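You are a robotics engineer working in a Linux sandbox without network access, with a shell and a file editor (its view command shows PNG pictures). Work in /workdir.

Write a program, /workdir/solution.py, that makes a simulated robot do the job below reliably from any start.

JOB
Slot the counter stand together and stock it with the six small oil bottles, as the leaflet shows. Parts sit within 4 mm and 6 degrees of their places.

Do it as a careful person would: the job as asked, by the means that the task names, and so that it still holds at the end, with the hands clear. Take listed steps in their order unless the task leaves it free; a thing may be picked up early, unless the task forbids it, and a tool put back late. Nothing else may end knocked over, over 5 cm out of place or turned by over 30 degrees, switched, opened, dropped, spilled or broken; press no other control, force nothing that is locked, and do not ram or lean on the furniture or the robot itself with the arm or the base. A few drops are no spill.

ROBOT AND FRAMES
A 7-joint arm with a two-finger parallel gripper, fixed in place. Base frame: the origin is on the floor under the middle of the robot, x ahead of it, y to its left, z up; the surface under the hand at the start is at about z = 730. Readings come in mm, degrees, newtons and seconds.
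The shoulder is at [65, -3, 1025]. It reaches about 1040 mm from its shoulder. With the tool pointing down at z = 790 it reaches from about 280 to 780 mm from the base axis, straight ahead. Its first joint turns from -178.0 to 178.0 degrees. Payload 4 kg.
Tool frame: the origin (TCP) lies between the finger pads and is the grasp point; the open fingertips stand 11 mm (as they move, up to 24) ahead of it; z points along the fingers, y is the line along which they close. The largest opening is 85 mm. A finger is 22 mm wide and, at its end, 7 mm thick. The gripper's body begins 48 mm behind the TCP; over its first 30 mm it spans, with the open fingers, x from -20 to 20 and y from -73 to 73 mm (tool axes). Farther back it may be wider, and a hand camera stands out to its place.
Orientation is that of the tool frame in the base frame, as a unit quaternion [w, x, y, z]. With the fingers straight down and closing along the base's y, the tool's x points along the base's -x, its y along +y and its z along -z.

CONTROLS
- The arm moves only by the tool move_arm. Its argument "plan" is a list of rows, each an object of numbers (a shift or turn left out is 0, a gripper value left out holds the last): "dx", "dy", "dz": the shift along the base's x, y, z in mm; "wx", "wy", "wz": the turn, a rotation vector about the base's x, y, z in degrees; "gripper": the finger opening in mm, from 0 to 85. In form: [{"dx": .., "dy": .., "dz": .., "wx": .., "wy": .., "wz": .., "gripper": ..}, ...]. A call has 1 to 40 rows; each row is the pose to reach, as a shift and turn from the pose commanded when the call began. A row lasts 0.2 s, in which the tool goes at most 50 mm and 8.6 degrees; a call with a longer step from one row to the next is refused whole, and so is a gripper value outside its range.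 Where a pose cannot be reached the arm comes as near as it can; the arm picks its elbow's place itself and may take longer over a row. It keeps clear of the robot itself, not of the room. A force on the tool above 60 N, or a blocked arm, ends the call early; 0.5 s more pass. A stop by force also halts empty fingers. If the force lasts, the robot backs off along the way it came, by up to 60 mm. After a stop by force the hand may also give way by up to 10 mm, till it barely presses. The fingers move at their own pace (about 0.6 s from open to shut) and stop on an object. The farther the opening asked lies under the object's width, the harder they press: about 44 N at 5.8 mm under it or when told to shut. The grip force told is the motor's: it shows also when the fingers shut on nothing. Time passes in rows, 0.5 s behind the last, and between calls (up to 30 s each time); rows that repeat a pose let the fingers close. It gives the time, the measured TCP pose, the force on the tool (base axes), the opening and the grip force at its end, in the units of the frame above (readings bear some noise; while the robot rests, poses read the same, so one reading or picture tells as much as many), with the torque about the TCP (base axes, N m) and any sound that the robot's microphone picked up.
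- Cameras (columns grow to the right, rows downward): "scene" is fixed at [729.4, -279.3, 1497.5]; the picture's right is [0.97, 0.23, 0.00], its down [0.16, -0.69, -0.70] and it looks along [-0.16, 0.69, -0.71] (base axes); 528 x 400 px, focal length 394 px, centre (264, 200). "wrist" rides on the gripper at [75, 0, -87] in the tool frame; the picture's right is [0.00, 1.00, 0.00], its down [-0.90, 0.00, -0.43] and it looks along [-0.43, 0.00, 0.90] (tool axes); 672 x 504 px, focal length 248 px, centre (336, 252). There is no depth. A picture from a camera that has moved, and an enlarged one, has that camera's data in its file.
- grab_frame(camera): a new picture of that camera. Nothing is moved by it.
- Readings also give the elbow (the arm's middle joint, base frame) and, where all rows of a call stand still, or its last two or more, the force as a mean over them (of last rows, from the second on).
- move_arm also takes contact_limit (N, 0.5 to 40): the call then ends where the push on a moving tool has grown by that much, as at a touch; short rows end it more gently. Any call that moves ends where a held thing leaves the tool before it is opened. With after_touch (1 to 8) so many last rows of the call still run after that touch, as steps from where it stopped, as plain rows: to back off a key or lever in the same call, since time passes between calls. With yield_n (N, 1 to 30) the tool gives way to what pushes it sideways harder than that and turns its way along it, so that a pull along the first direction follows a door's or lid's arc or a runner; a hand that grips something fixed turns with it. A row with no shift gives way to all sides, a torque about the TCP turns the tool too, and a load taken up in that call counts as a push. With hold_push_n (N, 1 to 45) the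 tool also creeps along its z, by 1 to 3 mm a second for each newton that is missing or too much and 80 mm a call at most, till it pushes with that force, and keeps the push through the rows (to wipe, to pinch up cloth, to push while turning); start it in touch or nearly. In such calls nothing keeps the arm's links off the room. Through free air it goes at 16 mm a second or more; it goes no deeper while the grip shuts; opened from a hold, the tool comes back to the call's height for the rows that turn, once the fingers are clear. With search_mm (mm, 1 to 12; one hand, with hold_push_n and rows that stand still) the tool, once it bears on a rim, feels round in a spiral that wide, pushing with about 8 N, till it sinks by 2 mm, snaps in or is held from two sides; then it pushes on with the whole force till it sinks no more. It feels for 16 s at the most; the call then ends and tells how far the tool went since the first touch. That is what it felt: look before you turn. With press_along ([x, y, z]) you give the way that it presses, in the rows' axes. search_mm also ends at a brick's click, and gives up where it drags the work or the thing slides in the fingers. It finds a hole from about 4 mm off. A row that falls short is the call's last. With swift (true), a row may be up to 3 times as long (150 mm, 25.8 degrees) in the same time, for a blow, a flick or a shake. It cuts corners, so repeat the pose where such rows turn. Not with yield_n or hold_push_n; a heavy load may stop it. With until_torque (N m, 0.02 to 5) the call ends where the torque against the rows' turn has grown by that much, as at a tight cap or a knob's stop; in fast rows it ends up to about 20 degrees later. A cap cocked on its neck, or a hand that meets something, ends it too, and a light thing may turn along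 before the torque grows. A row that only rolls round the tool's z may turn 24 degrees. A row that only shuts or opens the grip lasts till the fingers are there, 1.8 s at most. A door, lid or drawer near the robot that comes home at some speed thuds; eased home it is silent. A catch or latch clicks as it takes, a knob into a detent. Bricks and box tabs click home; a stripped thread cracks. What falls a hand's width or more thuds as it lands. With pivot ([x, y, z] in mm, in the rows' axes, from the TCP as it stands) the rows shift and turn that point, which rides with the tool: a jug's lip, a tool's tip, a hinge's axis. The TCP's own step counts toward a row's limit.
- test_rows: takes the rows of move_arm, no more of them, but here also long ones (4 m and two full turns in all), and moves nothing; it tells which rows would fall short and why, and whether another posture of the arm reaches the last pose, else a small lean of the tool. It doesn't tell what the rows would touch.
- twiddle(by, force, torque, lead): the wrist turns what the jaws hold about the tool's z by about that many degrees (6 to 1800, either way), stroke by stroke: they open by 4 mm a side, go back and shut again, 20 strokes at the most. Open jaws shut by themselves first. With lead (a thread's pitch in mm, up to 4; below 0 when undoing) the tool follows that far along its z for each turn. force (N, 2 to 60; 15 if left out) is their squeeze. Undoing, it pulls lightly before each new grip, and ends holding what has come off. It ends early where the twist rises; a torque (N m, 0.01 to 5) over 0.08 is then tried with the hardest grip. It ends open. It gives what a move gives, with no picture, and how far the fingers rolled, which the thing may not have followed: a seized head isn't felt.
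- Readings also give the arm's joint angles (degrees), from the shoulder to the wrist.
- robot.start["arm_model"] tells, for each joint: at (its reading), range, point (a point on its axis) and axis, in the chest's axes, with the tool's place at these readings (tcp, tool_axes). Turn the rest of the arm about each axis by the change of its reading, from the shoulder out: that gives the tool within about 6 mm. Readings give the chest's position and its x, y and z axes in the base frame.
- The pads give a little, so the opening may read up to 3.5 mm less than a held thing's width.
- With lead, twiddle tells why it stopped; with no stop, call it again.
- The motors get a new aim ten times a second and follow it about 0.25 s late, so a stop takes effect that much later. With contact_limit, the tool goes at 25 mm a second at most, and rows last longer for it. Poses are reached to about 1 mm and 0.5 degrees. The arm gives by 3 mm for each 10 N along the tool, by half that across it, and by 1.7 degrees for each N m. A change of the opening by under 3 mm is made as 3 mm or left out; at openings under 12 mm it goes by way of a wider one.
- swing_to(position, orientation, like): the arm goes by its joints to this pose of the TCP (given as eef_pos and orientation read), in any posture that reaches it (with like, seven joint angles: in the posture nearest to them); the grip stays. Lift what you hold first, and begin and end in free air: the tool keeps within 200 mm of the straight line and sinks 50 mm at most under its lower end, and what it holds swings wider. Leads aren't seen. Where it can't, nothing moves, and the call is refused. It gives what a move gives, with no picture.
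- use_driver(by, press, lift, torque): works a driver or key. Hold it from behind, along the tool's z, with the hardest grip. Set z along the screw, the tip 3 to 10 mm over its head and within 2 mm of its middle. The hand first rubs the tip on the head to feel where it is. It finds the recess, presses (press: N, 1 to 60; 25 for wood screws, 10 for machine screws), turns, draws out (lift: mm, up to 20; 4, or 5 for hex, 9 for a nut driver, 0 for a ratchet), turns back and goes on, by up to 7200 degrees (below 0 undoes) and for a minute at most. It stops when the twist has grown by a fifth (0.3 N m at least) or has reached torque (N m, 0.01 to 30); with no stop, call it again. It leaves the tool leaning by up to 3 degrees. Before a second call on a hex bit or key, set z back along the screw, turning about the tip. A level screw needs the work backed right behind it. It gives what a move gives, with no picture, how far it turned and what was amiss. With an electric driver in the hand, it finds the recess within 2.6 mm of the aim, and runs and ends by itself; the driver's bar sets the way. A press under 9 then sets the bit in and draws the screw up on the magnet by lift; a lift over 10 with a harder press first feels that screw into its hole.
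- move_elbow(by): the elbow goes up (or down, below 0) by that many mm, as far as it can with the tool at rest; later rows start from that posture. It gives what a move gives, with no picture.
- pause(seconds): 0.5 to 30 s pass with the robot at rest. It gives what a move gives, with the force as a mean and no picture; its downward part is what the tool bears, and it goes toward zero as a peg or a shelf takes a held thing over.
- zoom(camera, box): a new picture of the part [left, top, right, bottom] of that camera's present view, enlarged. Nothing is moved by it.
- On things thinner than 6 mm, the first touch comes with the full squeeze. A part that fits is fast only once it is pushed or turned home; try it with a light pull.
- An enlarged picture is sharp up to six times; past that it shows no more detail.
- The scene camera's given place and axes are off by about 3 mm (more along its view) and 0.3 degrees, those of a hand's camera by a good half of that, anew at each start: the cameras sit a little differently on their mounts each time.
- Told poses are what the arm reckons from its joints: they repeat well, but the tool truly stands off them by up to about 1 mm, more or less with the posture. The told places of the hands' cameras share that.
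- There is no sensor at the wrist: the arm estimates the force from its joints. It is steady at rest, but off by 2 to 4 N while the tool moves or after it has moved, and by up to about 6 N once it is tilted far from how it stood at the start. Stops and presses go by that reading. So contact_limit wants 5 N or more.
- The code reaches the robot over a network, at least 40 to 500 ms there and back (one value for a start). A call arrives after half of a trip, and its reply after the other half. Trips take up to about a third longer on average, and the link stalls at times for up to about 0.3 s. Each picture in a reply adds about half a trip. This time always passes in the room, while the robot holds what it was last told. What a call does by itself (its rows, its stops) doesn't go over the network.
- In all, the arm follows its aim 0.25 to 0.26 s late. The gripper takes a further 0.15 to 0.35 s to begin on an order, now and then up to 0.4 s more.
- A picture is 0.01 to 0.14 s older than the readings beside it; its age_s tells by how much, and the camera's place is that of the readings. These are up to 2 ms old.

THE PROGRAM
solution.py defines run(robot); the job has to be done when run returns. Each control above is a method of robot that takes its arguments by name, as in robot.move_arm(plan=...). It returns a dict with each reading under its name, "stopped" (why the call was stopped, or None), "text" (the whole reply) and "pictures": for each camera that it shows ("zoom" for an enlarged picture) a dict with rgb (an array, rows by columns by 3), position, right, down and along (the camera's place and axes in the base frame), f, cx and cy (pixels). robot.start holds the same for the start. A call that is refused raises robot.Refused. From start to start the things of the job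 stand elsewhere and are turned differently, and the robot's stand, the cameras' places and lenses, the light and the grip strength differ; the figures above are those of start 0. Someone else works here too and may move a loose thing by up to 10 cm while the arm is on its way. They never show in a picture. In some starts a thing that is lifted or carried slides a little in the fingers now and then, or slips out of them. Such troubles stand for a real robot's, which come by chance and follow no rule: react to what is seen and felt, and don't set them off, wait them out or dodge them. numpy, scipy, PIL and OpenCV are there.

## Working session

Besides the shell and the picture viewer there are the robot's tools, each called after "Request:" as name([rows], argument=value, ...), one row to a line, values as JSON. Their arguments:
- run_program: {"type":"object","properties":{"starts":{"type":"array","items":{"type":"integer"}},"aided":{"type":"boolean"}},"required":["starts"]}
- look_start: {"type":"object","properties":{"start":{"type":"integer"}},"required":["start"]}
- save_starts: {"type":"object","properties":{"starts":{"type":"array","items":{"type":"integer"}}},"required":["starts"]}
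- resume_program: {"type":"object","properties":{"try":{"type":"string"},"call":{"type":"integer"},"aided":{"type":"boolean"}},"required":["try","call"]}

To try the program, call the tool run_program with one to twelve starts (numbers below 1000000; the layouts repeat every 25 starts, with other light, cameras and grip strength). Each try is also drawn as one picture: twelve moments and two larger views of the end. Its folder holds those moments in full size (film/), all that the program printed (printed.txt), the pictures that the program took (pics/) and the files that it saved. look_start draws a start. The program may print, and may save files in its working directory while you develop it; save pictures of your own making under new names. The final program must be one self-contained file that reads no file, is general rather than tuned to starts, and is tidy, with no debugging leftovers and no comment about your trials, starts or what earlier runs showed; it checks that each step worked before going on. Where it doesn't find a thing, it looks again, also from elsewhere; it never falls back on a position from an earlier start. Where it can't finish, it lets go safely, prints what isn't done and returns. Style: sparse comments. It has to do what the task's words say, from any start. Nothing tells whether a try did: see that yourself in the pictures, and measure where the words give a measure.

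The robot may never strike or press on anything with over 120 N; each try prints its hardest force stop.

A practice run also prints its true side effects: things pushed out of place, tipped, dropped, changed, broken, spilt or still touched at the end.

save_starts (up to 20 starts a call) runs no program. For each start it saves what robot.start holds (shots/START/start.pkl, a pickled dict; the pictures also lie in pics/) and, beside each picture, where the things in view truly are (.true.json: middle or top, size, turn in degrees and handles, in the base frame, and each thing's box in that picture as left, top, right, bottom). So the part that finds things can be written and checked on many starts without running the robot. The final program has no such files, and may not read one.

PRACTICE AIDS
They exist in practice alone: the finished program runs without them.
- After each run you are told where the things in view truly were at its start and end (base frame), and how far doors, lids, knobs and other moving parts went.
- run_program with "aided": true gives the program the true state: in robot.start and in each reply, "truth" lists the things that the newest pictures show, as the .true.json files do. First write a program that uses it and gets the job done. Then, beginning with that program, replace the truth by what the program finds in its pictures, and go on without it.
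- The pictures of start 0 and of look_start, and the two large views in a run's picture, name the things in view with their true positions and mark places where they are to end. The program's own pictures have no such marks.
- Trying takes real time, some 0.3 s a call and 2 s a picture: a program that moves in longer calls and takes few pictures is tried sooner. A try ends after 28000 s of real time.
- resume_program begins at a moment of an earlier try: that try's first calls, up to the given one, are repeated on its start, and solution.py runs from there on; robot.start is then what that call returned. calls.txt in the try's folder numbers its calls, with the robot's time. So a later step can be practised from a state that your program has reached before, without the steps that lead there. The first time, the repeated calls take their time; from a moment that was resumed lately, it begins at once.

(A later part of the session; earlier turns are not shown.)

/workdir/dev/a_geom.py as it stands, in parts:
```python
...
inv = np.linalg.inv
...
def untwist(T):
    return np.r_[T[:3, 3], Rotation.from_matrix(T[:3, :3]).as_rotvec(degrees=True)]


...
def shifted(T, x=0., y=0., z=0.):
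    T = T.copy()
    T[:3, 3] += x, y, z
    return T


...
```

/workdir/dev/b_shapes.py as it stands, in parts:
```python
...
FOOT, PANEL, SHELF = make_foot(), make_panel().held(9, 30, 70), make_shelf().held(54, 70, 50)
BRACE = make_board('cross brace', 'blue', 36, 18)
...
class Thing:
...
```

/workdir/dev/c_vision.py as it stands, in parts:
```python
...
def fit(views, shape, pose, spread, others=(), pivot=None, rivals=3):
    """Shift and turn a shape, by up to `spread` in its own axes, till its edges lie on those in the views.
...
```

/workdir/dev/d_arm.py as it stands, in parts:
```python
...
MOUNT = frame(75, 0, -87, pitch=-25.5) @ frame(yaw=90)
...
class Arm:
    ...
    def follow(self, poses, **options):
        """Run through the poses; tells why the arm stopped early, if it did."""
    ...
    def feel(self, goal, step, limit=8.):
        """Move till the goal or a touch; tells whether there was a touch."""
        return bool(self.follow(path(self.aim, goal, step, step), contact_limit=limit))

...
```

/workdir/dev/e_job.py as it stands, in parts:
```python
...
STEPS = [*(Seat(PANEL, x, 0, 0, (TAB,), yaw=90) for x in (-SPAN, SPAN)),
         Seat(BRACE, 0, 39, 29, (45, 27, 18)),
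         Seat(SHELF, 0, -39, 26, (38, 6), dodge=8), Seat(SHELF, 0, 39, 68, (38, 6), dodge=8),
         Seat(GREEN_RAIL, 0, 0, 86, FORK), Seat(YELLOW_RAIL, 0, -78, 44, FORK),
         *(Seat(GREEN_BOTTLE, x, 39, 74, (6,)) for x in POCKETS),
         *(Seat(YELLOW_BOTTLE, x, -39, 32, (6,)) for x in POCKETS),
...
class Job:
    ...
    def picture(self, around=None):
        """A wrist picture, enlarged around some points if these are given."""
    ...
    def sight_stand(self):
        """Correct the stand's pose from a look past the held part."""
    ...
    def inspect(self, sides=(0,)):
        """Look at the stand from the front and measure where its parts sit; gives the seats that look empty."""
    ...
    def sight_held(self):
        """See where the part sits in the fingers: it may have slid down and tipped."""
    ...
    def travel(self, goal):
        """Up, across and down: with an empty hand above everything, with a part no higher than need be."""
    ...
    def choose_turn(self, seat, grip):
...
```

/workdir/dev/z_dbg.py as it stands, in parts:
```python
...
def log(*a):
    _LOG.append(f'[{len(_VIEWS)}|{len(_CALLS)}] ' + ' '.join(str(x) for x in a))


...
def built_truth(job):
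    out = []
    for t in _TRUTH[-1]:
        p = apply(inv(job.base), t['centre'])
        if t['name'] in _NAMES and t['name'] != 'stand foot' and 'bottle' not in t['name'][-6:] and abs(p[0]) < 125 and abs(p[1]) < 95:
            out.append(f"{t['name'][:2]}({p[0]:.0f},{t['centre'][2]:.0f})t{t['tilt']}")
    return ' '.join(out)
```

```bash
cd /workdir && sed -n 1,420p dev/e_job.py
```

```text
# ---------------------------------------------------------------- the plan

class Seat:
    """A part's place in the stand (x along the shelves, y to the back), and the heights where it enters a gap."""

    def __init__(self, shape, x, y, z, entries, yaw=0., dodge=0.):
        self.shape, self.entries, self.depth, self.dodge = shape, entries, max(entries), dodge
        self.pose = frame(x, y, FOOT_HEIGHT - TAB + z, yaw)
        self.hover = shifted(self.pose, y=-dodge, z=self.depth + 14)

    def way_down(self, z, radius):
        """Offsets along a narrow helix, which is slow at the entries, so that no edge sticks on a rim."""
        offsets = []
        while z > 0:
            z = max(0., z - (.2 if any(-5.5 < z - entry < 2 for entry in self.entries) else 1.))
            angle, r = len(offsets) * np.pi / 4, radius * min(1., z / 2)
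            offsets.append((r * np.cos(angle), r * np.sin(angle), z))
        return offsets


FORK = (26, 14, 12)
STEPS = [*(Seat(PANEL, x, 0, 0, (TAB,), yaw=90) for x in (-SPAN, SPAN)),
         Seat(BRACE, 0, 39, 29, (45, 27, 18)),
         Seat(SHELF, 0, -39, 26, (38, 6), dodge=8), Seat(SHELF, 0, 39, 68, (38, 6), dodge=8),
         Seat(GREEN_RAIL, 0, 0, 86, FORK), Seat(YELLOW_RAIL, 0, -78, 44, FORK),
         *(Seat(GREEN_BOTTLE, x, 39, 74, (6,)) for x in POCKETS),
         *(Seat(YELLOW_BOTTLE, x, -39, 32, (6,)) for x in POCKETS),
         Seat(SIGN, 0, 78, 181, FORK)]
KIT = ((PANEL, RACKED), *((board, RACKED) for board in BOARDS),
       (SHELF, TABLE), (GREEN_BOTTLE, TABLE), (YELLOW_BOTTLE, TABLE))


def hold(x, tips, lean, width):
    """The tool over x, leaning toward +x, with the lowest corner of its fingers at the height `tips`."""
    a = np.radians(lean)
    return tool_at(x, 0, tips + fingertip(width) * np.cos(a) + 11 * abs(np.sin(a)), 0, lean)


def grips(shape):
    """Ways to hold a part, best first: how little each is liked, and the tool's pose in the part's frame."""
    width = shape.thickness
    if shape is PANEL:
        ways = [(abs(lean - 26) / 8, hold(2, 55, lean, width)) for lean in (26, 34)]
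    elif shape is SHELF:
        ways = [(abs(lean - 6) / 6, hold(0, 2, lean, width)) for lean in (-6, 0, 6)]
    elif shape.rounds:
        ways = [(abs(lean - 15) / 10, hold(-16 * np.sin(np.radians(lean)), 100, lean, width))
                for lean in (5, 15, 25, 33, 40, 46)]
    else:
        ways = [(abs(lean - 16) / 8 + (25 - cover) / 6, hold(-.25 * lean, max(6, shape.high[2] - cover), lean, width))
                for lean in (16, 24) for cover in (25, 18, 13)]
    return sorted(ways, key=lambda way: way[0])


def turns(shape):
    """Turns about the upright that leave a part looking the same."""
    return [frame(yaw=yaw) for yaw in range(0, 360, 15 if shape.rounds else 360 if shape is PANEL else 180)]


def settings(seat, grip, base, margin=0.):
    """The turns of a seat at which the arm reaches it with this grip, best first."""
    out = []
    for turn in turns(seat.shape):
        tools = [base @ pose @ turn @ grip for pose in (seat.pose, seat.hover)]
        spare = min(map(slack, tools))
        if spare > margin:
            askew = abs(wrap(heading(tools[0]) - yaw_of(base) - 90)) / 60 if seat.shape.rounds else 0
            out.append((max(0, 15 - spare) / 15 + askew, turn))
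    return sorted(out, key=lambda option: option[0])


def workable(base, margin):
    """Whether the arm reaches every seat of a stand at this pose."""
    return all(settings(seat, grips(seat.shape)[0][1], base, margin) for seat in STEPS if not seat.shape.rounds)


def room(tool, width, things, rises=(0, 12, 30, 60, 100)):
    """The least gap, up to 12 mm, that the hand leaves to things as it comes down to a pose."""
    near = [t for t in things if norm(t.middle()[:2] - tool[:2, 3]) < 330]
    return min((gap(body(round(width)), within_reach(shifted(tool, z=rise)), t.shape, t.pose, 12.)
                for t in near for rise in rises), default=12.)


def headroom(points, things, floor, margin=16.):
    """How far points have to rise to pass over a height and these things."""
    rise = floor - points[:, 2].min()
    for thing in things:
        flat = frame(*thing.pose[:2, 3], 0, yaw_of(thing.pose))
        p = apply(inv(flat), points)
        for box in thing.shape.boxes:
            c = apply(inv(flat) @ thing.pose, corners(box))
            over = np.all((p[:, :2] > c[:, :2].min(0) - margin) & (p[:, :2] < c[:, :2].max(0) + margin), axis=1)
            if over.any():
                rise = max(rise, c[:, 2].max() + margin - p[over, 2].min())
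    return rise


# ---------------------------------------------------------------- the job

class Job:
    def __init__(self, robot):
        self.robot, self.arm = robot, Arm(robot)
        self.wide = robot.start['pictures']['wrist']
        self.wood = table_tint(self.wide['rgb'])
        self.lens = np.eye(4)
        self.base, self.loose, self.racks = None, [], []
        self.done = {}
        self.held = self.grip = self.origin = None

    # ---- what is where

    def built(self, but=None):
        return [Thing(seat.shape, self.base @ pose) for seat, pose in self.done.items() if seat is not but]

    def surroundings(self, but=None):
        stand = [] if self.base is None else [Thing(FOOT, self.base)] + self.built(but)
        return [thing for thing in self.loose + self.racks if thing is not but] + stand

    def screens(self, but=None):
        """What may hide a part from the camera."""
        return [t for t in self.surroundings(but) if t.shape not in (FOOT, RACK)]

    def target(self, seat):
        """A seat's pose in the stand, following the parts that bear it as they really stand."""
        x, y, z = seat.pose[:3, 3]
        if seat.shape.rounds:
            bearers = [(s, (x, y, z)) for s in self.done if s.shape is SHELF and s.pose[1, 3] == y]
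        else:
            bearers = [(s, (s.pose[0, 3], y, z + 15)) for s in self.done if s.shape is PANEL]
        if seat.shape is PANEL or not bearers:
            return seat.pose
        moves = np.array([apply(self.done[s] @ inv(s.pose), p) - p for s, p in bearers])
        log('  bearers', *moves)  #dbg
        skew = np.degrees((moves[-1, 1] - moves[0, 1]) / (2 * SPAN))
        return shifted(seat.pose, *moves.mean(0)[:2]) @ frame(yaw=skew)

    # ---- looking

    def picture(self, around=None):
        """A wrist picture, enlarged around some points if these are given."""
        self.arm.rest()
        if around is None:
            picture = self.robot.grab_frame(camera='wrist')['pictures']['wrist']
        else:
            size = np.array(self.wide['rgb'].shape[1::-1])
            q = apply(inv(self.arm.pose @ MOUNT @ self.lens), around)
            pixels = q[:, :2] / np.maximum(q[:, 2:], 1) * self.wide['f'] + (self.wide['cx'], self.wide['cy'])
            low, high = (pixels.min(0) - 14).clip(0, size), (pixels.max(0) + 14).clip(0, size)
            span = np.ceil(np.clip(((high - low) / size).max(), .25, 1) * 168) / 168 * size
            corner = np.round((low + high - span) / 2).clip(0, size - span)
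            box = [int(round(v)) for v in (*corner, *(corner + span))]
            picture = self.robot.zoom(camera='wrist', box=box)['pictures']['zoom']
        view = View(picture, self.wood)
        self.arm.adopt(view.told @ inv(MOUNT))
        view.pose = view.told @ self.lens
        view.hand = [Thing(body(round(self.arm.width), False), self.arm.pose)]
        keep(self, view)  #dbg
        return view

    def tour(self, stations, around=None):
        views = []
        for pose in stations:
            self.travel(within_reach(pose))
            views.append(self.picture(around))
        return views

    def detect(self, views, shape, z, around, count=1, least=1.):
        """Find up to `count` of a part that stands at height z, where nothing else is known to be."""
        earlier = [t.pose for t in self.loose if t.shape is shape]
        self.loose = [t for t in self.loose if t.shape is not shape]
        search = Search(views, shape, self.screens())
        guesses = earlier + search.guesses(frame(z=z), around, 600, count + 5)
        weighed = [search.weigh(guess, (10, 10, 0, 0, 0, 0 if shape.rounds else 4)) for guess in guesses]
        taken, found = [t for t in self.surroundings() if t.shape is not RACK], []
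        for merit, pose in sorted(weighed, key=lambda w: -w[0]):
            thing = Thing(shape, pose)
            if not any(map(thing.overlaps, found)):  #dbg
                log('  found' if len(found) < count and merit > least else '    weak', shape.name, round(merit, 2), pose[:2, 3], round(yaw_of(pose)), off(self, shape, pose), any(map(thing.overlaps, taken)) * 'overlaps') if merit > .7 else 0  #dbg
            if len(found) < count and merit > least and not any(map(thing.overlaps, taken + found)):
                found.append(thing)
        return found

    def calibrate(self):
        """Find how the camera really sits on the hand, from views of the foot."""
        radius, angle = min(norm(self.base[:2, 3] - SHOULDER[:2]), 620), bearing(self.base)
        views = self.tour([station(radius + lean, angle, 1005, turn, lean)
                           for turn, lean in ((135, 0), (45, 0), (0, 25), (-45, 0), (-135, 0))],
                          Thing(FOOT, self.base).points())
        screens = self.screens()
        start, x = fit(views, FOOT, self.base, (10, 10, 0, 0, 0, 3), screens)[0], np.zeros(9)

        def foot(x):
            return start @ frame(x[6], x[7], 0, x[8])

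        def misses(x):
            return np.concatenate([(e.offsets(foot(x), e.view.told @ twist(x[:6])) - offset) * merit
                                   for e, offset, merit in found] + [x[:6] * (.3, .3, .3, 3, 3, 3)])

        for gate in (6, 4, 2, 1, .8):
            sets = [Edges(view, FOOT, foot(x), gate, screens) for view in views]
            found = [(e, *e.match(foot(x), gate)) for e in sets if e.count]
            x = least_squares(misses, x, loss='soft_l1', f_scale=.5).x
            for view in views:
                view.pose = view.told @ twist(x[:6])
        support = fit(views, FOOT, foot(x), (1, 1, 0, 0, 0, .3), screens)[1]
        log('lens', x, support)  #dbg
        if support > .55:
            self.lens, self.base = twist(x[:6]), foot(x)
        return support > .55

    def find_foot(self):
        scene = self.robot.start['pictures']['scene']
        eye, along = np.array(scene['position']), np.array(scene['along'])
        angle = bearing(frame(*(eye + along * (TABLE - eye[2]) / along[2])))
        for shift in (0, -40, 40, 0):
            self.base = None
            views = self.tour([station(560, angle + shift + a, 1090, lean=15) for a in (20, -20)])
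            self.wood = table_tint(np.vstack([view.rgb for view in views]))
            for foot in self.detect(views, FOOT, TABLE, station(560, angle + shift, 0)[:2, 3], least=.8):
                self.base = foot.pose
                if self.calibrate():
                    if abs(wrap(yaw_of(self.base) + 90 - bearing(self.base))) > 90:
                        self.base = self.base @ frame(yaw=180)
                    return
        raise Trouble('the foot was not found')

    def take_stock(self):
        """Find the stand again, and all the parts that are not yet in it."""
        angle, views = bearing(self.base), []
        for least, fan in ((1.2, [(560, -34, 15), (700, -20, 32), (560, 0, 15), (700, 20, 32), (560, 34, 15)]),
                           (1., [(620, 50, 25), (420, 22, 10), (420, -22, 10), (620, -50, 25)])):
            views += self.tour([station(r, angle + a, 1090, lean=lean) for r, a, lean in fan])
            if not self.sight_foot(views, 8):
                self.find_stand(views)
            wanted = [s.shape for s in STEPS if s not in self.done]
            for shape, z in KIT:
                if shape in wanted:
                    found = self.detect(views, shape, z, self.base[:2, 3], wanted.count(shape), least)
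                    self.loose += found
            if len(self.loose) == len(wanted):
                break
        log('stock', len(wanted) - len(self.loose), 'missing')  #dbg
        for board in (t for t in self.loose if t.shape in BOARDS):
            under = Thing(RACK, shifted(board.pose, z=TABLE - RACKED))
            if all(np.any(np.abs(inv(rack.pose) @ under.pose)[[0, 1, 1], [3, 3, 0]] > (8, 55, .1)) for rack in self.racks):
                self.racks = [rack for rack in self.racks if norm(rack.pose[:2, 3] - under.pose[:2, 3]) > 170] + [under]

    def find_stand(self, views):
        """Search for a stand that has been moved."""
        before = self.base
        for self.base in Search(views, FOOT, []).guesses(frame(z=TABLE), before[:2, 3], 200, 6):
            if abs(wrap(yaw_of(self.base) - yaw_of(before))) > 90:
                self.base = self.base @ frame(yaw=180)
            if self.sight_foot(views, 12):
                return
        self.base = before
        raise Trouble('the stand was not found again')

    def close_up(self, thing):
        """Enlarged pictures of a part that is between the fingers."""
        shape, camera = thing.shape, self.arm.pose @ MOUNT
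        points = apply(thing.pose, shape.points)
        seen = apply(inv(camera), points)
        rows = seen[:, 1] / seen[:, 2]
        shown = ~hidden(points, camera[:3, 3], thing.pose, shape.boxes, -1.3) & (seen[:, 2] > 0) & (rows > -1) & (rows < .3)
        middle = (rows[shown].min() + rows[shown].max()) / 2
        halves = [shown] if shape.rounds else [shown & (rows < middle), shown & (rows >= middle)]
        return [self.picture(points[half]) for half in halves]

    def sight(self, thing, views, spread):
        """Correct a loose part's pose from pictures; tells whether they show it."""
        shape = thing.shape
        pose, support = fit(views, shape, thing.pose, (spread, spread, 0, 0, 0, 0 if shape.rounds else spread / 2.5),
                            self.screens(thing))
        log('  sight', untwist(inv(thing.pose) @ pose), round(support, 2), off(self, shape, pose))  #dbg
        for v in views: mark(v, shape, pose, self.screens(thing))  #dbg
        if support > .6:
            thing.pose = pose
        return support > .6

    def sight_foot(self, views, spread):
        base, support = fit(views, FOOT, self.base, (spread, spread, 0, 0, 0, spread / 3), self.screens())
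        log('  foot', untwist(inv(self.base) @ base), round(support, 2))  #dbg
        if support > .5:
            self.base = base
        return support > .5

    def sight_stand(self):
        """Correct the stand's pose from a look past the held part."""
        whole = Shape.joined([(FOOT, np.eye(4))] + [(s.shape, T) for s, T in self.done.items() if not s.shape.rounds])
        screens = [Thing(self.held, self.arm.pose @ self.grip)] + [t for t in self.screens() if t.shape.rounds]
        view = self.picture()
        base, support = fit([view], whole, self.base, (5, 5, 0, 0, 0, 1.5), screens)
        log('  stand', untwist(inv(self.base) @ base), round(support, 2))  #dbg
        mark(view, whole, base, screens)  #dbg
        if support < .5:
            raise Trouble('the stand is not where it was')
        self.base = base

    def inspect(self, sides=(0,)):
        """Look at the stand from the front and measure where its parts sit; gives the seats that look empty."""
        stations = []
        for x in sides:
            options = [self.base @ tool_at(x, -back, z, 90, lean)
                       for back, z, lean in ((160, 290, 38), (110, 310, 28), (50, 340, 18), (20, 340, 8))]
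            stations.append(max(options, key=lambda tool: min(slack(tool), 10)))
        views = self.tour(stations, np.vstack([t.points() for t in [Thing(FOOT, self.base)] + self.built()]))
        if not self.sight_foot(views, 6) and not self.sight_foot(views, 20):
            raise Trouble('the stand is not where it was')
        empty = []
        for seat in self.done:
            shape = seat.shape
            spread = ((1, 1.5, 5, 6, 1.5, .5) if shape is PANEL else (2, 1.5, 6, 2, 2, .5) if shape is SHELF else
                      (2, 2, 6, 3, 3, 0) if shape.rounds else (3, 1, 6, 1.5, 2, .3))
            pose, support = fit(views, shape, self.base @ self.target(seat), spread, self.screens(seat), (0, 0, 6))
            log('  sits', shape.name, untwist(inv(self.base @ seat.pose) @ pose), round(support, 2), off(self, shape, self.base @ seat.pose))  #dbg
            mark(views[0], shape, pose, self.screens(seat))  #dbg
            if support > .4:
                self.done[seat] = inv(self.base) @ pose
            else:
                empty.append(seat)
        return empty

    def sight_held(self):
        """See where the part sits in the fingers: it may have slid down and tipped."""
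        shape, arm = self.held, self.arm
        views = self.close_up(Thing(shape, arm.pose @ self.grip))
        part, pivot = arm.pose @ self.grip, apply(inv(self.grip), (0, 0, 12))
        log('  in hand wide', untwist(inv(part @ frame(*pivot)) @ fit(views, shape, part, (8, 1.5, 8, 1, 6, 0 if shape.rounds else 1), pivot=pivot)[0] @ frame(*pivot)), off(self, shape, part))  #dbg
        spread = ((0, 1.5, 9, 0, 0, 1) if shape in BOARDS else (.3, 1.5, 9, 1, 3, 0) if shape.rounds else
                  (2, 1.5, 9, 1, 6, 1))
        pose, support = fit(views, shape, part, spread, pivot=pivot)
        log('  in hand', untwist(inv(part @ frame(*pivot)) @ pose @ frame(*pivot)), round(support, 2))  #dbg
        for v in views: mark(v, shape, pose)  #dbg
        if support < .5:
            raise Trouble(f'the {shape.name} is not seen in the fingers')
        self.grip = inv(arm.pose) @ pose

    # ---- moving

    def travel(self, goal):
        """Up, across and down: with an empty hand above everything, with a part no higher than need be."""
        arm, points = self.arm, body(round(self.arm.width)).wire
        line = [arm.aim] + path(arm.aim, goal, 25)
        if self.held:
            points = np.vstack([points, apply(self.grip, self.held.wire)])
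        things, floor = self.surroundings(), TABLE + 32 if self.held else OVERHEAD
        rises = [headroom(apply(T, points), things, floor) for T in line]
        rises = ndimage.maximum_filter1d(rises, 3)
        z = np.array([T[2, 3] for T in line]) + rises
        z = np.minimum(np.maximum.accumulate(z), np.maximum.accumulate(z[::-1])[::-1])
        z[0], z[-1] = max(z[0], arm.aim[2, 3]), max(z[-1], goal[2, 3])
        k = np.arange(len(z))
        z = (z - 25. * np.abs(k - k[:, None])).max(1)
        line = [shifted(T, z=height - T[2, 3]) for T, height in zip(line, z)]
        arm.run(path(arm.aim, line[0], 25) + line[1:] + path(line[-1], goal, 25))

    def straighten(self):
        """Rise, and take the posture with the elbow up."""
        arm = self.arm
        arm.go(shifted(arm.aim, z=max(0., 1090 - arm.aim[2, 3])))
        arm.fingers(30)
        arm.swing(station(480, bearing(arm.aim), 1090))

    def choose_turn(self, seat, grip):
        best = None
        for cost, turn in settings(seat, grip, self.base):
            if best and cost > best[0]:
                break
            free = room(self.base @ seat.pose @ turn @ grip, seat.shape.opening, self.surroundings())
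            if free > 1.5 and (not best or cost + (12 - free) / 5 < best[0]):
                best = cost + (12 - free) / 5, turn
        return best

    def choose_grip(self, thing, seat):
        """The grip that suits both the part where it is and its seat; the part's frame is turned to match."""
        options = []
        for (cost, grip), turn in itertools.product(grips(thing.shape), turns(thing.shape)):
            tool = thing.pose @ turn @ grip
            spare = min(slack(tool), slack(shifted(tool, z=25)))
            if spare > 0:
                cost += max(0, 20 - spare) / 10 + abs(roll(tool)) / 120
                options.append((cost, grip, thing.pose @ turn))
        best = None
        for cost, grip, pose in sorted(options, key=lambda option: option[0]):
            if best and cost > best[0]:
                break
            free = room(pose @ grip, thing.shape.opening, self.surroundings(thing))
            turn = free > 1.5 and self.choose_turn(seat, grip)
            if turn and (not best or cost + (12 - free) / 5 + turn[0] < best[0]):
                best = cost + (12 - free) / 5 + turn[0], grip, pose
        if not best:
            raise Trouble(f'no way to hold the {thing.shape.name}')
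        thing.pose = best[2]
        return best[1]

    def draw_near(self):
        """Pull the foot toward the robot by its far edge, if the back of the stand would be out of reach."""
        arm = self.arm
        for _ in range(3):
            if workable(self.base, 3):
                return
            options = []
            for (side, half), drift in itertools.product(((90, 95), (270, 95), (0, 125), (180, 125)), (0, -.2, .2)):
                rim = self.base @ frame(yaw=side) @ frame(half)
                for length in range(10, 200, 8):
                    pull = rim[:3, :3] @ (-length, drift * length, 0)
                    if workable(shifted(self.base, *pull), 8):
                        free = min(gap(FOOT, shifted(self.base, *(pull * t)), thing.shape, thing.pose, 10.)
                                   for thing in self.loose + self.racks for t in (.3, .6, 1))
                        options.append((length + 20 * abs(drift) + 5 * (10 - free) + 999 * (free < 2), rim, pull))
                        break
            if not options:
                raise Trouble('the stand is out of reach')
            cost, rim, pull = min(options, key=lambda option: option[0])
            log('pull', cost, pull)  #dbg
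            tool = max((rim @ tool_at(24, 0, 21, 0, lean) for lean in (20, 28, 36, 44)), key=lambda T: min(slack(T), 15))
            arm.fingers(85)
```

```bash
cd /workdir && sed -n 421,800p dev/e_job.py; cat dev/z_dbg.py; cat dev/build.py
```

```text
            self.travel(shifted(tool, z=50))
            if self.sight_foot([self.picture()], 6) and not arm.feel(tool, 5):
                arm.feel(shifted(tool, *(pull - 14 * rim[:3, 0])), 5, 25)
                arm.go(shifted(arm.aim, *(10 * rim[:3, 0])), 5)
                self.base = shifted(self.base, *pull)
            self.inspect()

    def pick(self, thing, grip):
        shape, arm = thing.shape, self.arm
        log('pick', shape.name, grip[:3, 3], 'lean', round(np.degrees(np.arccos(-grip[2, 2]))))  #dbg
        arm.fingers(shape.opening)
        self.travel(within_reach(shifted(thing.pose @ grip, z=shape.approach)))
        if not self.sight(thing, [self.picture(thing.points())], 8):
            raise Trouble(f'the {shape.name} is not where it was')
        arm.go(shifted(thing.pose @ grip, z=shape.approach - 6))
        if arm.feel(thing.pose @ grip, 4, 6) or not self.sight(thing, self.close_up(thing), 3):
            raise Trouble(f'the {shape.name} did not come between the fingers')
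        if norm(untwist(inv(thing.pose @ grip) @ arm.pose)) > 1.5:
            arm.go(thing.pose @ grip, 2)
        arm.fingers(0)
        log('  width', arm.width, arm.force, arm.reply['grasp_force'])  #dbg
        if not -3.8 < arm.width - shape.thickness < 2:
            arm.fingers(shape.opening)
            raise Trouble(f'the {shape.name} was not gripped')
        self.loose.remove(thing)
        self.held, self.grip, self.origin = shape, inv(arm.pose) @ thing.pose, thing.pose
        arm.go(shifted(arm.aim, z=24), 6)

    def release(self):
        arm, shape = self.arm, self.held
        arm.fingers(shape.opening)
        self.held = None
        arm.go(shifted(arm.aim, z=36), 9)

    def insert(self, seat):
        """Ease the held part into its seat; tells how far above its place it stays."""
        arm, shape = self.arm, self.held
        turn = self.choose_turn(seat, inv(self.grip))[1]
        target = self.target(seat)

        def tool(x=0., y=0., z=0.):
            return self.base @ shifted(target, x, y, z) @ turn @ inv(self.grip)

        def offset():
            return (inv(self.base) @ arm.pose @ self.grip)[:3, 3] - target[:3, 3]

        def ease(z, radius):
            poses = [tool(*step) for step in seat.way_down(z, radius)]
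            for k in range(0, len(poses), 20):
                stopped = arm.follow(poses[k:k + 20], contact_limit=8)
                log('    eased', radius, offset(), 'lag', round(arm.pose[2, 3] - arm.aim[2, 3], 1), arm.force, bool(stopped))  #dbg
                if stopped or arm.pose[2, 3] > arm.aim[2, 3] + 3.5:
                    return

        self.travel(tool(y=-seat.dodge, z=seat.depth + 12))
        self.sight_held()
        self.sight_stand()
        for radius in (1.4, 2., 1.4, 2.6, 1.4, 3.2):
            top = min(offset()[2], seat.depth) + 3
            arm.feel(tool(z=top), 3)
            ease(top, radius)
            if offset()[2] < 4:
                arm.feel(tool(z=-10), 1.5, 6 if shape.rounds else 10)
                log('  pushed', untwist(inv(self.base @ target @ turn) @ arm.pose @ self.grip), arm.force, arm.reply['torque'])  #dbg
            if offset()[2] < 2:
                break
            arm.follow([shifted(arm.pose, z=.5)])
            log('  CAUGHT', shape.name, offset())  #dbg
            self.sight_held()
            if offset()[2] < 2:
                break
        height = offset()[2]
        if height < -3.5 or height > 2.5 and not (shape in BOARDS and height < seat.depth - 4):
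            raise Trouble(f'the {shape.name} does not go in')
        self.done[seat] = shifted(target, *offset())
        return height

    def press(self, seat):
        """Press a board home with the fingertips, over one notch after the other."""
        arm, target = self.arm, self.target(seat)
        arm.fingers(0)
        heights = []
        for x in (-75, 75, -75, 75, -75):
            spot = self.base @ shifted(target, x, 0, seat.shape.high[2])
            options = []
            for side, lean in itertools.product(range(0, 360, 30), (0, 10, 20, 30)):
                a = np.radians(lean)
                tool = spot @ frame(yaw=side) @ hold(11 * np.cos(a) * (lean > 0) - fingertip(0) * np.sin(a), 0, lean, 0)
                if min(slack(tool), slack(shifted(tool, z=30))) > 5:
                    options.append((lean / 10 + abs(roll(tool)) / 90, tool))
            tools = (tool for _, tool in sorted(options, key=lambda option: option[0]))
            tool = next((tool for tool in tools if room(tool, 0, self.surroundings(seat)) > 4), None)
            if tool is None:
                raise Trouble(f'no way to press on the {seat.shape.name}')
            self.travel(shifted(tool, z=seat.depth))
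            arm.feel(shifted(tool, z=-25), 3, 30)
            heights.append(arm.pose[2, 3] - tool[2, 3])
            log('  pressed', x, heights[-1], arm.pose[:3, 3] - tool[:3, 3])  #dbg
            arm.go(shifted(arm.aim, z=15), 8)
            if len(heights) > 1 and max(heights[-2:]) < 2:
                return

    def plumb(self, seat):
        """Take a leaning panel by the top of its tall post and bring it upright."""
        arm = self.arm
        top = (self.done[seat] @ frame(78, 0, 195) - seat.pose @ frame(78, 0, 195))[0, 3]
        tools = [self.base @ seat.pose @ hold(78 - 16 * np.sin(np.radians(lean)), 184, lean, 9) for lean in (20, 30, 40, 50)]
        tool = max(tools, key=lambda tool: min(slack(tool), 15))
        leaning = shifted(tool, *(top * self.base[:3, 0]))
        arm.fingers(30)
        self.travel(shifted(leaning, z=35))
        if not arm.feel(leaning, 5, 6):
            arm.fingers(0)
            arm.feel(tool, 1.5, 8)
            log('  plumbed', top, (inv(tool) @ arm.pose)[:3, 3], arm.force)  #dbg
            arm.fingers(30)
        arm.go(shifted(arm.aim, z=35), 9)

    def check(self, seat):
        """See that a part sits in its place, and that the panels stand upright."""
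        def lean(panel):
            return abs(np.degrees(self.done[panel][0, 2]))

        for _ in range(4):
            if seat in self.inspect():
                del self.done[seat]
                raise Trouble(f'the {seat.shape.name} is not seen in its place')
            worst = max((s for s in self.done if s.shape is PANEL), key=lean)
            log('  lean', round(lean(worst), 1), built_truth(self))  #dbg
            if lean(worst) < 1 or seat.shape is not BRACE:
                return
            self.plumb(worst)

    def put_back(self):
        """Set the held part down where it came from."""
        arm, tool = self.arm, self.origin @ inv(self.grip)
        arm.go(shifted(arm.aim, z=30), 5)
        self.travel(shifted(tool, z=20))
        arm.feel(shifted(tool, z=-10), 2.5, 6)
        self.release()

    def fit_next(self, seat):
        things = [t for t in self.loose if t.shape is seat.shape]
        if not things:
            raise Trouble(f'the {seat.shape.name} was not found')
        thing = min(things, key=lambda t: norm(t.pose[:3, 3] - (self.base @ seat.pose)[:3, 3]))
        self.straighten()
        self.pick(thing, self.choose_grip(thing, seat))
        height = self.insert(seat)
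        self.release()
        if height > 2 and seat.shape in BOARDS:
            self.press(seat)
        self.check(seat)

    def work(self):
        self.straighten()
        self.find_foot()
        self.take_stock()
        for seat in STEPS:
            for tries_left in (3, 2, 1, 0):
                try:
                    self.draw_near()
                    self.fit_next(seat)
                    break
                except Trouble as trouble:
                    log('TROUBLE', trouble, self.held and (self.held.name, (self.arm.pose @ self.grip)[:3, 3]))  #dbg
                    if isinstance(trouble, Slipped):
                        self.held = None
                        self.arm.fingers(60)
                        tell(self)  #dbg
                    if self.held:
                        self.put_back()
                    if not tries_left:
                        raise
                    self.straighten()
                    self.take_stock()
                    if seat in self.done:
                        break
        self.inspect((-90, 0, 90))


def run(robot):
    robot = Spy(robot)  #dbg
    job = Job(robot)
    try:
        job.work()
    except (Trouble, robot.Refused) as trouble:
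        print('Not done:', trouble)
    finally:  #dbg
        dump(job)  #dbg


import pickle, time
np.set_printoptions(precision=2, suppress=True, linewidth=200)
_LOG, _VIEWS, _MARKS, _TRUTH, _CALLS = [], [], [], [[]], []
_NAMES = {'stand foot': FOOT, 'side panel': PANEL, 'cross brace': BRACE, 'yellow price rail': YELLOW_RAIL,
          'green price rail': GREEN_RAIL, 'sign board': SIGN, 'bottle shelf': SHELF,
          'small palm oil bottle': YELLOW_BOTTLE, 'small coconut oil bottle': GREEN_BOTTLE}


def log(*a):
    _LOG.append(f'[{len(_VIEWS)}|{len(_CALLS)}] ' + ' '.join(str(x) for x in a))


def keep(job, view):
    _VIEWS.append((view, job.arm.reply.get('time'), job.held and job.held.name, job.grip, job.base, job.arm.width))


def mark(view, shape, pose, others=()):
    i = [k for k, v in enumerate(_VIEWS) if v[0] is view][0]
    e = Edges(view, shape, pose, 1, others)
    _MARKS.append((i, shape.name, pose, e.pixels))


def truth(job, shape):
    return [(t['centre'], t['yaw'], t['tilt']) for t in _TRUTH[-1] if _NAMES.get(t['name']) is shape]


def off(job, shape, pose):
    d = [(np.array(c) - apply(pose, shape.middle), tilt) for c, yaw, tilt in truth(job, shape)]
    if not d:
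        return ''
    e, tilt = min(d, key=lambda d: norm(d[0]))
    return f'err {(e @ pose[:3, :3]).round(1)} tilt {tilt}'


class Spy:
    def __init__(self, robot):
        self.robot, self.start, self.Refused = robot, robot.start, robot.Refused

    def __getattr__(self, name):
        def call(**k):
            r = getattr(self.robot, name)(**k)
            _CALLS.append(name)
            if name in ('zoom', 'grab_frame'):
                _TRUTH.append(r.get('truth') or [])
            if 'sound' in r.get('text', '') or 'heard' in r.get('text', ''):
                log('   SOUND', [l for l in r['text'].splitlines() if 'sound' in l or 'heard' in l])
            return r
        return call


def dump(job):
    open('log.txt', 'w').write('\n'.join(_LOG) + '\n')
    V = [dict(rgb=cv2.imencode('.png', v.rgb.astype(np.uint8))[1], told=v.told, pose=v.pose, f=v.f, centre=v.centre, wood=v.wood, width=w,
              time=t, held=h, grip=g, base=b) for v, t, h, g, b, w in _VIEWS]
    pickle.dump((V, _MARKS), open('views.pkl', 'wb'))
    pickle.dump(_TRUTH[1:], open('truth.pkl', 'wb'))
    print([l[:90] for l in _LOG if 'TROUBLE' in l][:6], len(job.done), 'done')
    print('views', len(V), 'time', job.arm.reply.get('time'), 'cpu', round(time.process_time()))


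def tell(job):
    job.robot.pause(seconds=2)
    r = job.robot.grab_frame(camera='scene')
    for t in r.get('truth') or []:
        if t['name'] in _NAMES and t['tilt'] > 3:
            log('   LIES', t['name'], t['centre'], t['yaw'], t['tilt'])
            print('lies', t['name'], t['centre'], t['tilt'])


def built_truth(job):
    out = []
    for t in _TRUTH[-1]:
        p = apply(inv(job.base), t['centre'])
        if t['name'] in _NAMES and t['name'] != 'stand foot' and 'bottle' not in t['name'][-6:] and abs(p[0]) < 125 and abs(p[1]) < 95:
            out.append(f"{t['name'][:2]}({p[0]:.0f},{t['centre'][2]:.0f})t{t['tilt']}")
    return ' '.join(out)
import sys,re
D='/workdir/dev/'
s=''.join(open(D+n).read() for n in ('a_geom.py','b_shapes.py','c_vision.py','d_arm.py','e_job.py'))
if len(sys.argv)>1 and sys.argv[1]=='final':
    s=''.join(l for l in s.splitlines(True) if not l.rstrip().endswith('#dbg'))
else:
    s+=open(D+'z_dbg.py').read()
s=re.sub(r'\n{4,}','\n\n\n',s)
open('/workdir/solution.py','w').write(s)
compile(s,'solution.py','exec'); print(len(s.splitlines()),'lines')
```

```bash
cd /workdir && ls; ls runs 2>/dev/null | tail -30; ls tries 2>/dev/null | tail -40; cat dev/lg.sh dev/vw.py dev/tr.py dev/exp.py dev/lib.py dev/t_det.py; nproc; free -g
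```

```text
dev
pics
runs
shots
solution.py
start0
tab.py
012_start1
013_start0
013_start2
013_start4
013_start7
014_start0
015_start0
015_start7
016_start0
016_start1
016_start2
016_start7
017_start1
018_start1
019_start1
020_start1
021_start0
021_start1
021_start2
021_start3
021_start4
021_start7
022_start1
022_start2
022_start3
022_start5
023_start1
023_start3
023_start6
023_start8
#!/bin/bash
# lg.sh RUN [grep -E pattern]
for f in /workdir/runs/$1*/log.txt; do echo "== $f"; grep -v ' miss ' $f | grep -E "${2:-.}" | sed 's/  */ /g; s/\[ /[/g; s/ \]/]/g' | cut -c1-${3:-150}; done
import sys,pickle,cv2,numpy as np
exec(open('/workdir/dev/lib.py').read())
run=glob.glob('/workdir/runs/'+sys.argv[1]+'*')[0]; nc=int(sys.argv[2]); sc=float(sys.argv[3])
V,M=pickle.load(open(run+'/views.pkl','rb')); ims=[]
for a in sys.argv[4:]:
    i=int(a.rstrip('r'))-1; im=cv2.imdecode(V[i]['rgb'],1); im=cv2.resize(im,None,fx=sc,fy=sc,interpolation=cv2.INTER_AREA if sc<1 else cv2.INTER_CUBIC)
    if not a.endswith('r'):
        for k,n,pose,px in M:
            if k==i:
                for p in px: cv2.circle(im,tuple(np.round(((p+.5)*sc-.5)*16).astype(int)),10,(0,255,255),-1,cv2.LINE_AA,4)
    cv2.putText(im,str(i+1),(3,14),0,.5,(255,0,255)); ims.append(im)
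mont(ims,nc)
import sys,pickle,numpy as np
run=sys.argv[1]; a=int(sys.argv[2]) if len(sys.argv)>2 else 0; b=int(sys.argv[3]) if len(sys.argv)>3 else 999
T=pickle.load(open(f'/workdir/runs/{run}/truth.pkl','rb'))
if a<0: print(T[20][0]); sys.exit()
foot=None; last=None; state={}
AB={'side panel':'P','cross brace':'Br','yellow price rail':'YR','green price rail':'GR','sign board':'Sg','bottle shelf':'Sh'}
for i,tt in enumerate(T):
    for t in tt:
        if t['name']=='stand foot': foot=t
    if foot is None: continue
    y=np.radians(foot['yaw']); R=np.array([[np.cos(y),np.sin(y),0],[-np.sin(y),np.cos(y),0],[0,0,1]])
    if R[1,:2]@np.array(foot['centre'][:2])<0: R[:2]*=-1
    out=[]
    for t in tt:
        if t['name'] in AB:
            p=R@(np.array(t['centre'])-foot['centre']); p[2]+=foot['centre'][2]
            if abs(p[0])<125 and abs(p[1])<95: out.append(f"{AB[t['name']]}({p[0]:.1f},{p[1]:.1f},{p[2]:.1f})t{t['tilt']}")
    s=' '.join(out)
    if a<=i+1<=b and s!=last and s: print(i+1,s)
    last=s
# exp.py RUN VIEW body.py : experiment on the state of a saved view
import pickle,numpy as np,sys
V,M=pickle.load(open(f'/workdir/runs/{sys.argv[1]}/views.pkl','rb')); v=V[int(sys.argv[2])-1]
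D='/workdir/dev/'
s=''.join(open(D+n).read() for n in ('a_geom.py','b_shapes.py','c_vision.py','d_arm.py','e_job.py','z_dbg.py'))
g=v['grip'].tolist() if v['grip'] is not None else None
s+=f'''
def run(robot):
    base=np.array({v['base'].tolist()}); grip=np.array({g}); lens=np.array({(np.linalg.inv(v['told'])@v['pose']).tolist()})
    a=Arm(robot); a.rest(); pics=[]
    def shot():
        r=robot.grab_frame(camera='wrist'); w=View(r['pictures']['wrist'],np.array({v['wood'].tolist()})); a.adopt(w.told@inv(MOUNT)); w.pose=w.told@lens
        return [(t['name'][:5],t['centre'],t['tilt']) for t in r['truth'] if t['name'] in('stand foot','side panel','cross brace')]
    shot(); a.aim=a.pose
'''+''.join('    '+l for l in open(sys.argv[3]))
open('/workdir/solution.py','w').write(s)
import sys,pickle,json,glob,os
from PIL import Image
def src(*names):
    return ''.join(open('/workdir/dev/'+n).read() for n in names)
def draw(view,items,sc=1):
    im=cv2.resize(view.rgb.astype(np.uint8),None,fx=sc,fy=sc,interpolation=cv2.INTER_CUBIC)
    for shape,pose in items:
        e=Edges(view,shape,pose,1)
        for p in e.pixels: cv2.circle(im,tuple(np.round(((p+.5)*sc-.5)*16).astype(int)),12,(255,0,255),-1,cv2.LINE_AA,4)
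    return im
def mont(ims,nc,out='/tmp/m.png'):
    h=max(i.shape[0] for i in ims); w=max(i.shape[1] for i in ims)
    W=np.zeros((h*((len(ims)+nc-1)//nc),w*nc,3),np.uint8)
    for k,i in enumerate(ims):
        if i.ndim==2: i=np.dstack([i]*3)
        W[(k//nc)*h:(k//nc)*h+i.shape[0],(k%nc)*w:(k%nc)*w+i.shape[1]]=i
    Image.fromarray(W).save(out)
def loadpic(path):
    d=json.load(open(path.replace('.png','.json'))); d['rgb']=np.array(Image.open(path).convert('RGB')); return d
def truth_items(tr):
    out=[]
    for t in tr:
        n=t['name']; c=t['centre']; z=t['foot_top_z'][0]
        m={'stand foot':FOOT,'side panel':PANEL,'cross brace':BRACE,'yellow price rail':YELLOW_RAIL,'green price rail':GREEN_RAIL,'sign board':SIGN,'bottle shelf':SHELF,'small palm oil bottle':YELLOW_BOTTLE,'small coconut oil bottle':GREEN_BOTTLE}.get(n)
        if m: out.append((m,frame(c[0],c[1],z,t['yaw']+(90 if m is PANEL else 0))))
    return out
import re
exec(open('/workdir/dev/lib.py').read()); exec(src('a_geom.py','b_shapes.py','c_vision.py','d_arm.py','e_job.py','z_dbg.py')); exec(open('/workdir/dev/hd.py').read().split('MOUNT=')[1].split('\n',1)[1])
run=sys.argv[1]; V,M=load(run); T=pickle.load(open(glob.glob('/workdir/runs/'+run+'*')[0]+'/truth.pkl','rb'))
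ids=range(int(sys.argv[2]),int(sys.argv[3])+1); views=[V[i] for i in ids]
_TRUTH.append([t for i in ids for t in T[i-1]])
job=Job.__new__(Job); job.loose=[]; job.racks=[]; job.base=V[ids[-1]+1].base; job.done={s:s.pose for s in STEPS[:int(sys.argv[4])]}
wanted=[s.shape for s in STEPS if s not in job.done]; t0=time.time()
for shape,z in KIT:
    if shape in wanted: f=job.detect(views,shape,z,job.base[:2,3],wanted.count(shape),1.2); job.loose+=f
print('\n'.join(re.sub(' +',' ',l)[6:] for l in _LOG), len(job.loose), len(wanted), time.time()-t0)
2
               total        used        free      shared  buff/cache   available
Mem:               3           0           3           0           0           3
Swap:              0           0           0
```

View /workdir/start0/pics/000_scene.png

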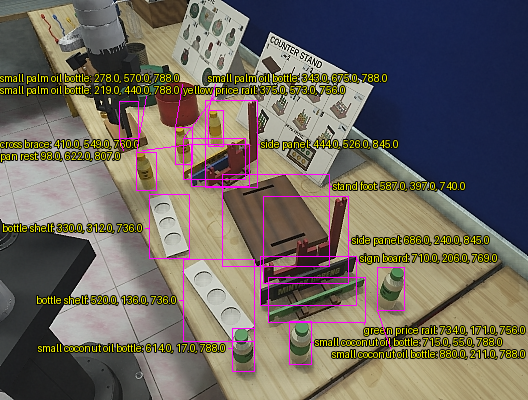

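```bash
cd /workdir && cp -r dev /tmp/dev_bak3 && cat > dev/build.py <<'EOF'
import sys,re
D='/workdir/dev/'
s=''.join(open(D+n).read() for n in ('a_geom.py','b_shapes.py','c_vision.py','d_arm.py','e_job.py'))
if len(sys.argv)>1 and sys.argv[1]=='final':
    s=''.join(l for l in s.splitlines(True) if not l.rstrip().endswith('#dbg'))
else:
    s+=open(D+'z_dbg.py').read()
    for p in sys.argv[1:]: s+='\n\n'+open(D+p).read()
s=re.sub(r'\n{4,}','\n\n\n',s)
open('/workdir/solution.py','w').write(s)
compile(s,'solution.py','exec'); print(len(s.splitlines()),'lines')
EOF
cat > dev/p_brace.py <<'EOF'
_insert = Job.insert
del STEPS[3:]
def insert(self, seat):
    if seat.shape is not BRACE:
        return _insert(self, seat)
    arm = self.arm
    turn = self.choose_turn(seat, inv(self.grip))[1]
    target = self.target(seat)
    def tool(x=0., y=0., z=0.):
        return self.base @ shifted(target, x, y, z) @ turn @ inv(self.grip)
    def state():
        return untwist(inv(self.base @ target) @ arm.pose @ self.grip @ inv(turn))
    def leans():
        view = self.picture()
        out = []
        for s in STEPS[:2]:
            screens = [Thing(self.held, arm.pose @ self.grip)]
            pose, sup = fit([view], PANEL, self.base @ self.done[s], (1, 1, 0, 6, 0, .3), screens, (0, 0, 0))
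            T = inv(self.base) @ pose
            out.append(f'{np.degrees(T[0,2]):.1f}/{T[0,3]+47*T[0,2]-s.pose[0,3]:.1f}({sup:.1f})')
        return ' '.join(out) + ' ' + built_truth(self)
    def down(dx, z0, z1, amp, rate=.2):
        n = int(round((z0 - z1) / rate))
        poses = [tool(dx, amp * np.sin(k * np.pi / 3), z0 - rate * k) for k in range(1, n + 1)] + [tool(dx, 0, z1)]
        return arm.follow(poses, contact_limit=10)
    self.travel(tool(z=seat.depth + 12))
    self.sight_held()
    self.sight_stand()
    log('X camera side', np.sign((inv(self.base) @ arm.pose @ MOUNT)[0, 3]), 'panels', [self.done[s][:3, 3] - s.pose[:3, 3] for s in STEPS[:2]])
    arm.feel(tool(z=48), 3)
    down(0, 48, 39, 1.2, .3); down(0, 39, 30, 1, 1); down(0, 30, 21, 1.2, .3)
    log('X above', state(), leans())
    for dx, amp in ((0, 2), (1.2, 2), (-1.2, 2), (0, 0)):
        arm.feel(tool(dx, 0, 20), 1)
        st = down(dx, 20, 13 if amp else 15, amp)
        log('X peck', dx, amp, state(), bool(st), leans())
        arm.feel(tool(dx, 0, 21), 1)
        log('X    up', state(), leans())
    self.sight_held()
    arm.feel(tool(0, 0, 20), 1)
    down(0, 20, 13, 2)
    log('X last', state(), leans())
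    down(0, 13, 7, 1, .5)
    log('X 7', state(), leans())
    arm.feel(tool(z=-10), 1.5, 10)
    log('X pushed', state(), leans())
    self.done[seat] = target
    return 0
Job.insert = insert
def check(self, seat):
    self.inspect()
    log('X lean', [round(float(np.degrees(T[0, 2])), 1) for s, T in self.done.items() if s.shape is PANEL], built_truth(self))
Job.check = check
def take_all(self):
    pass
EOF
python dev/build.py p_brace.py
```

```text
1465 lines
```

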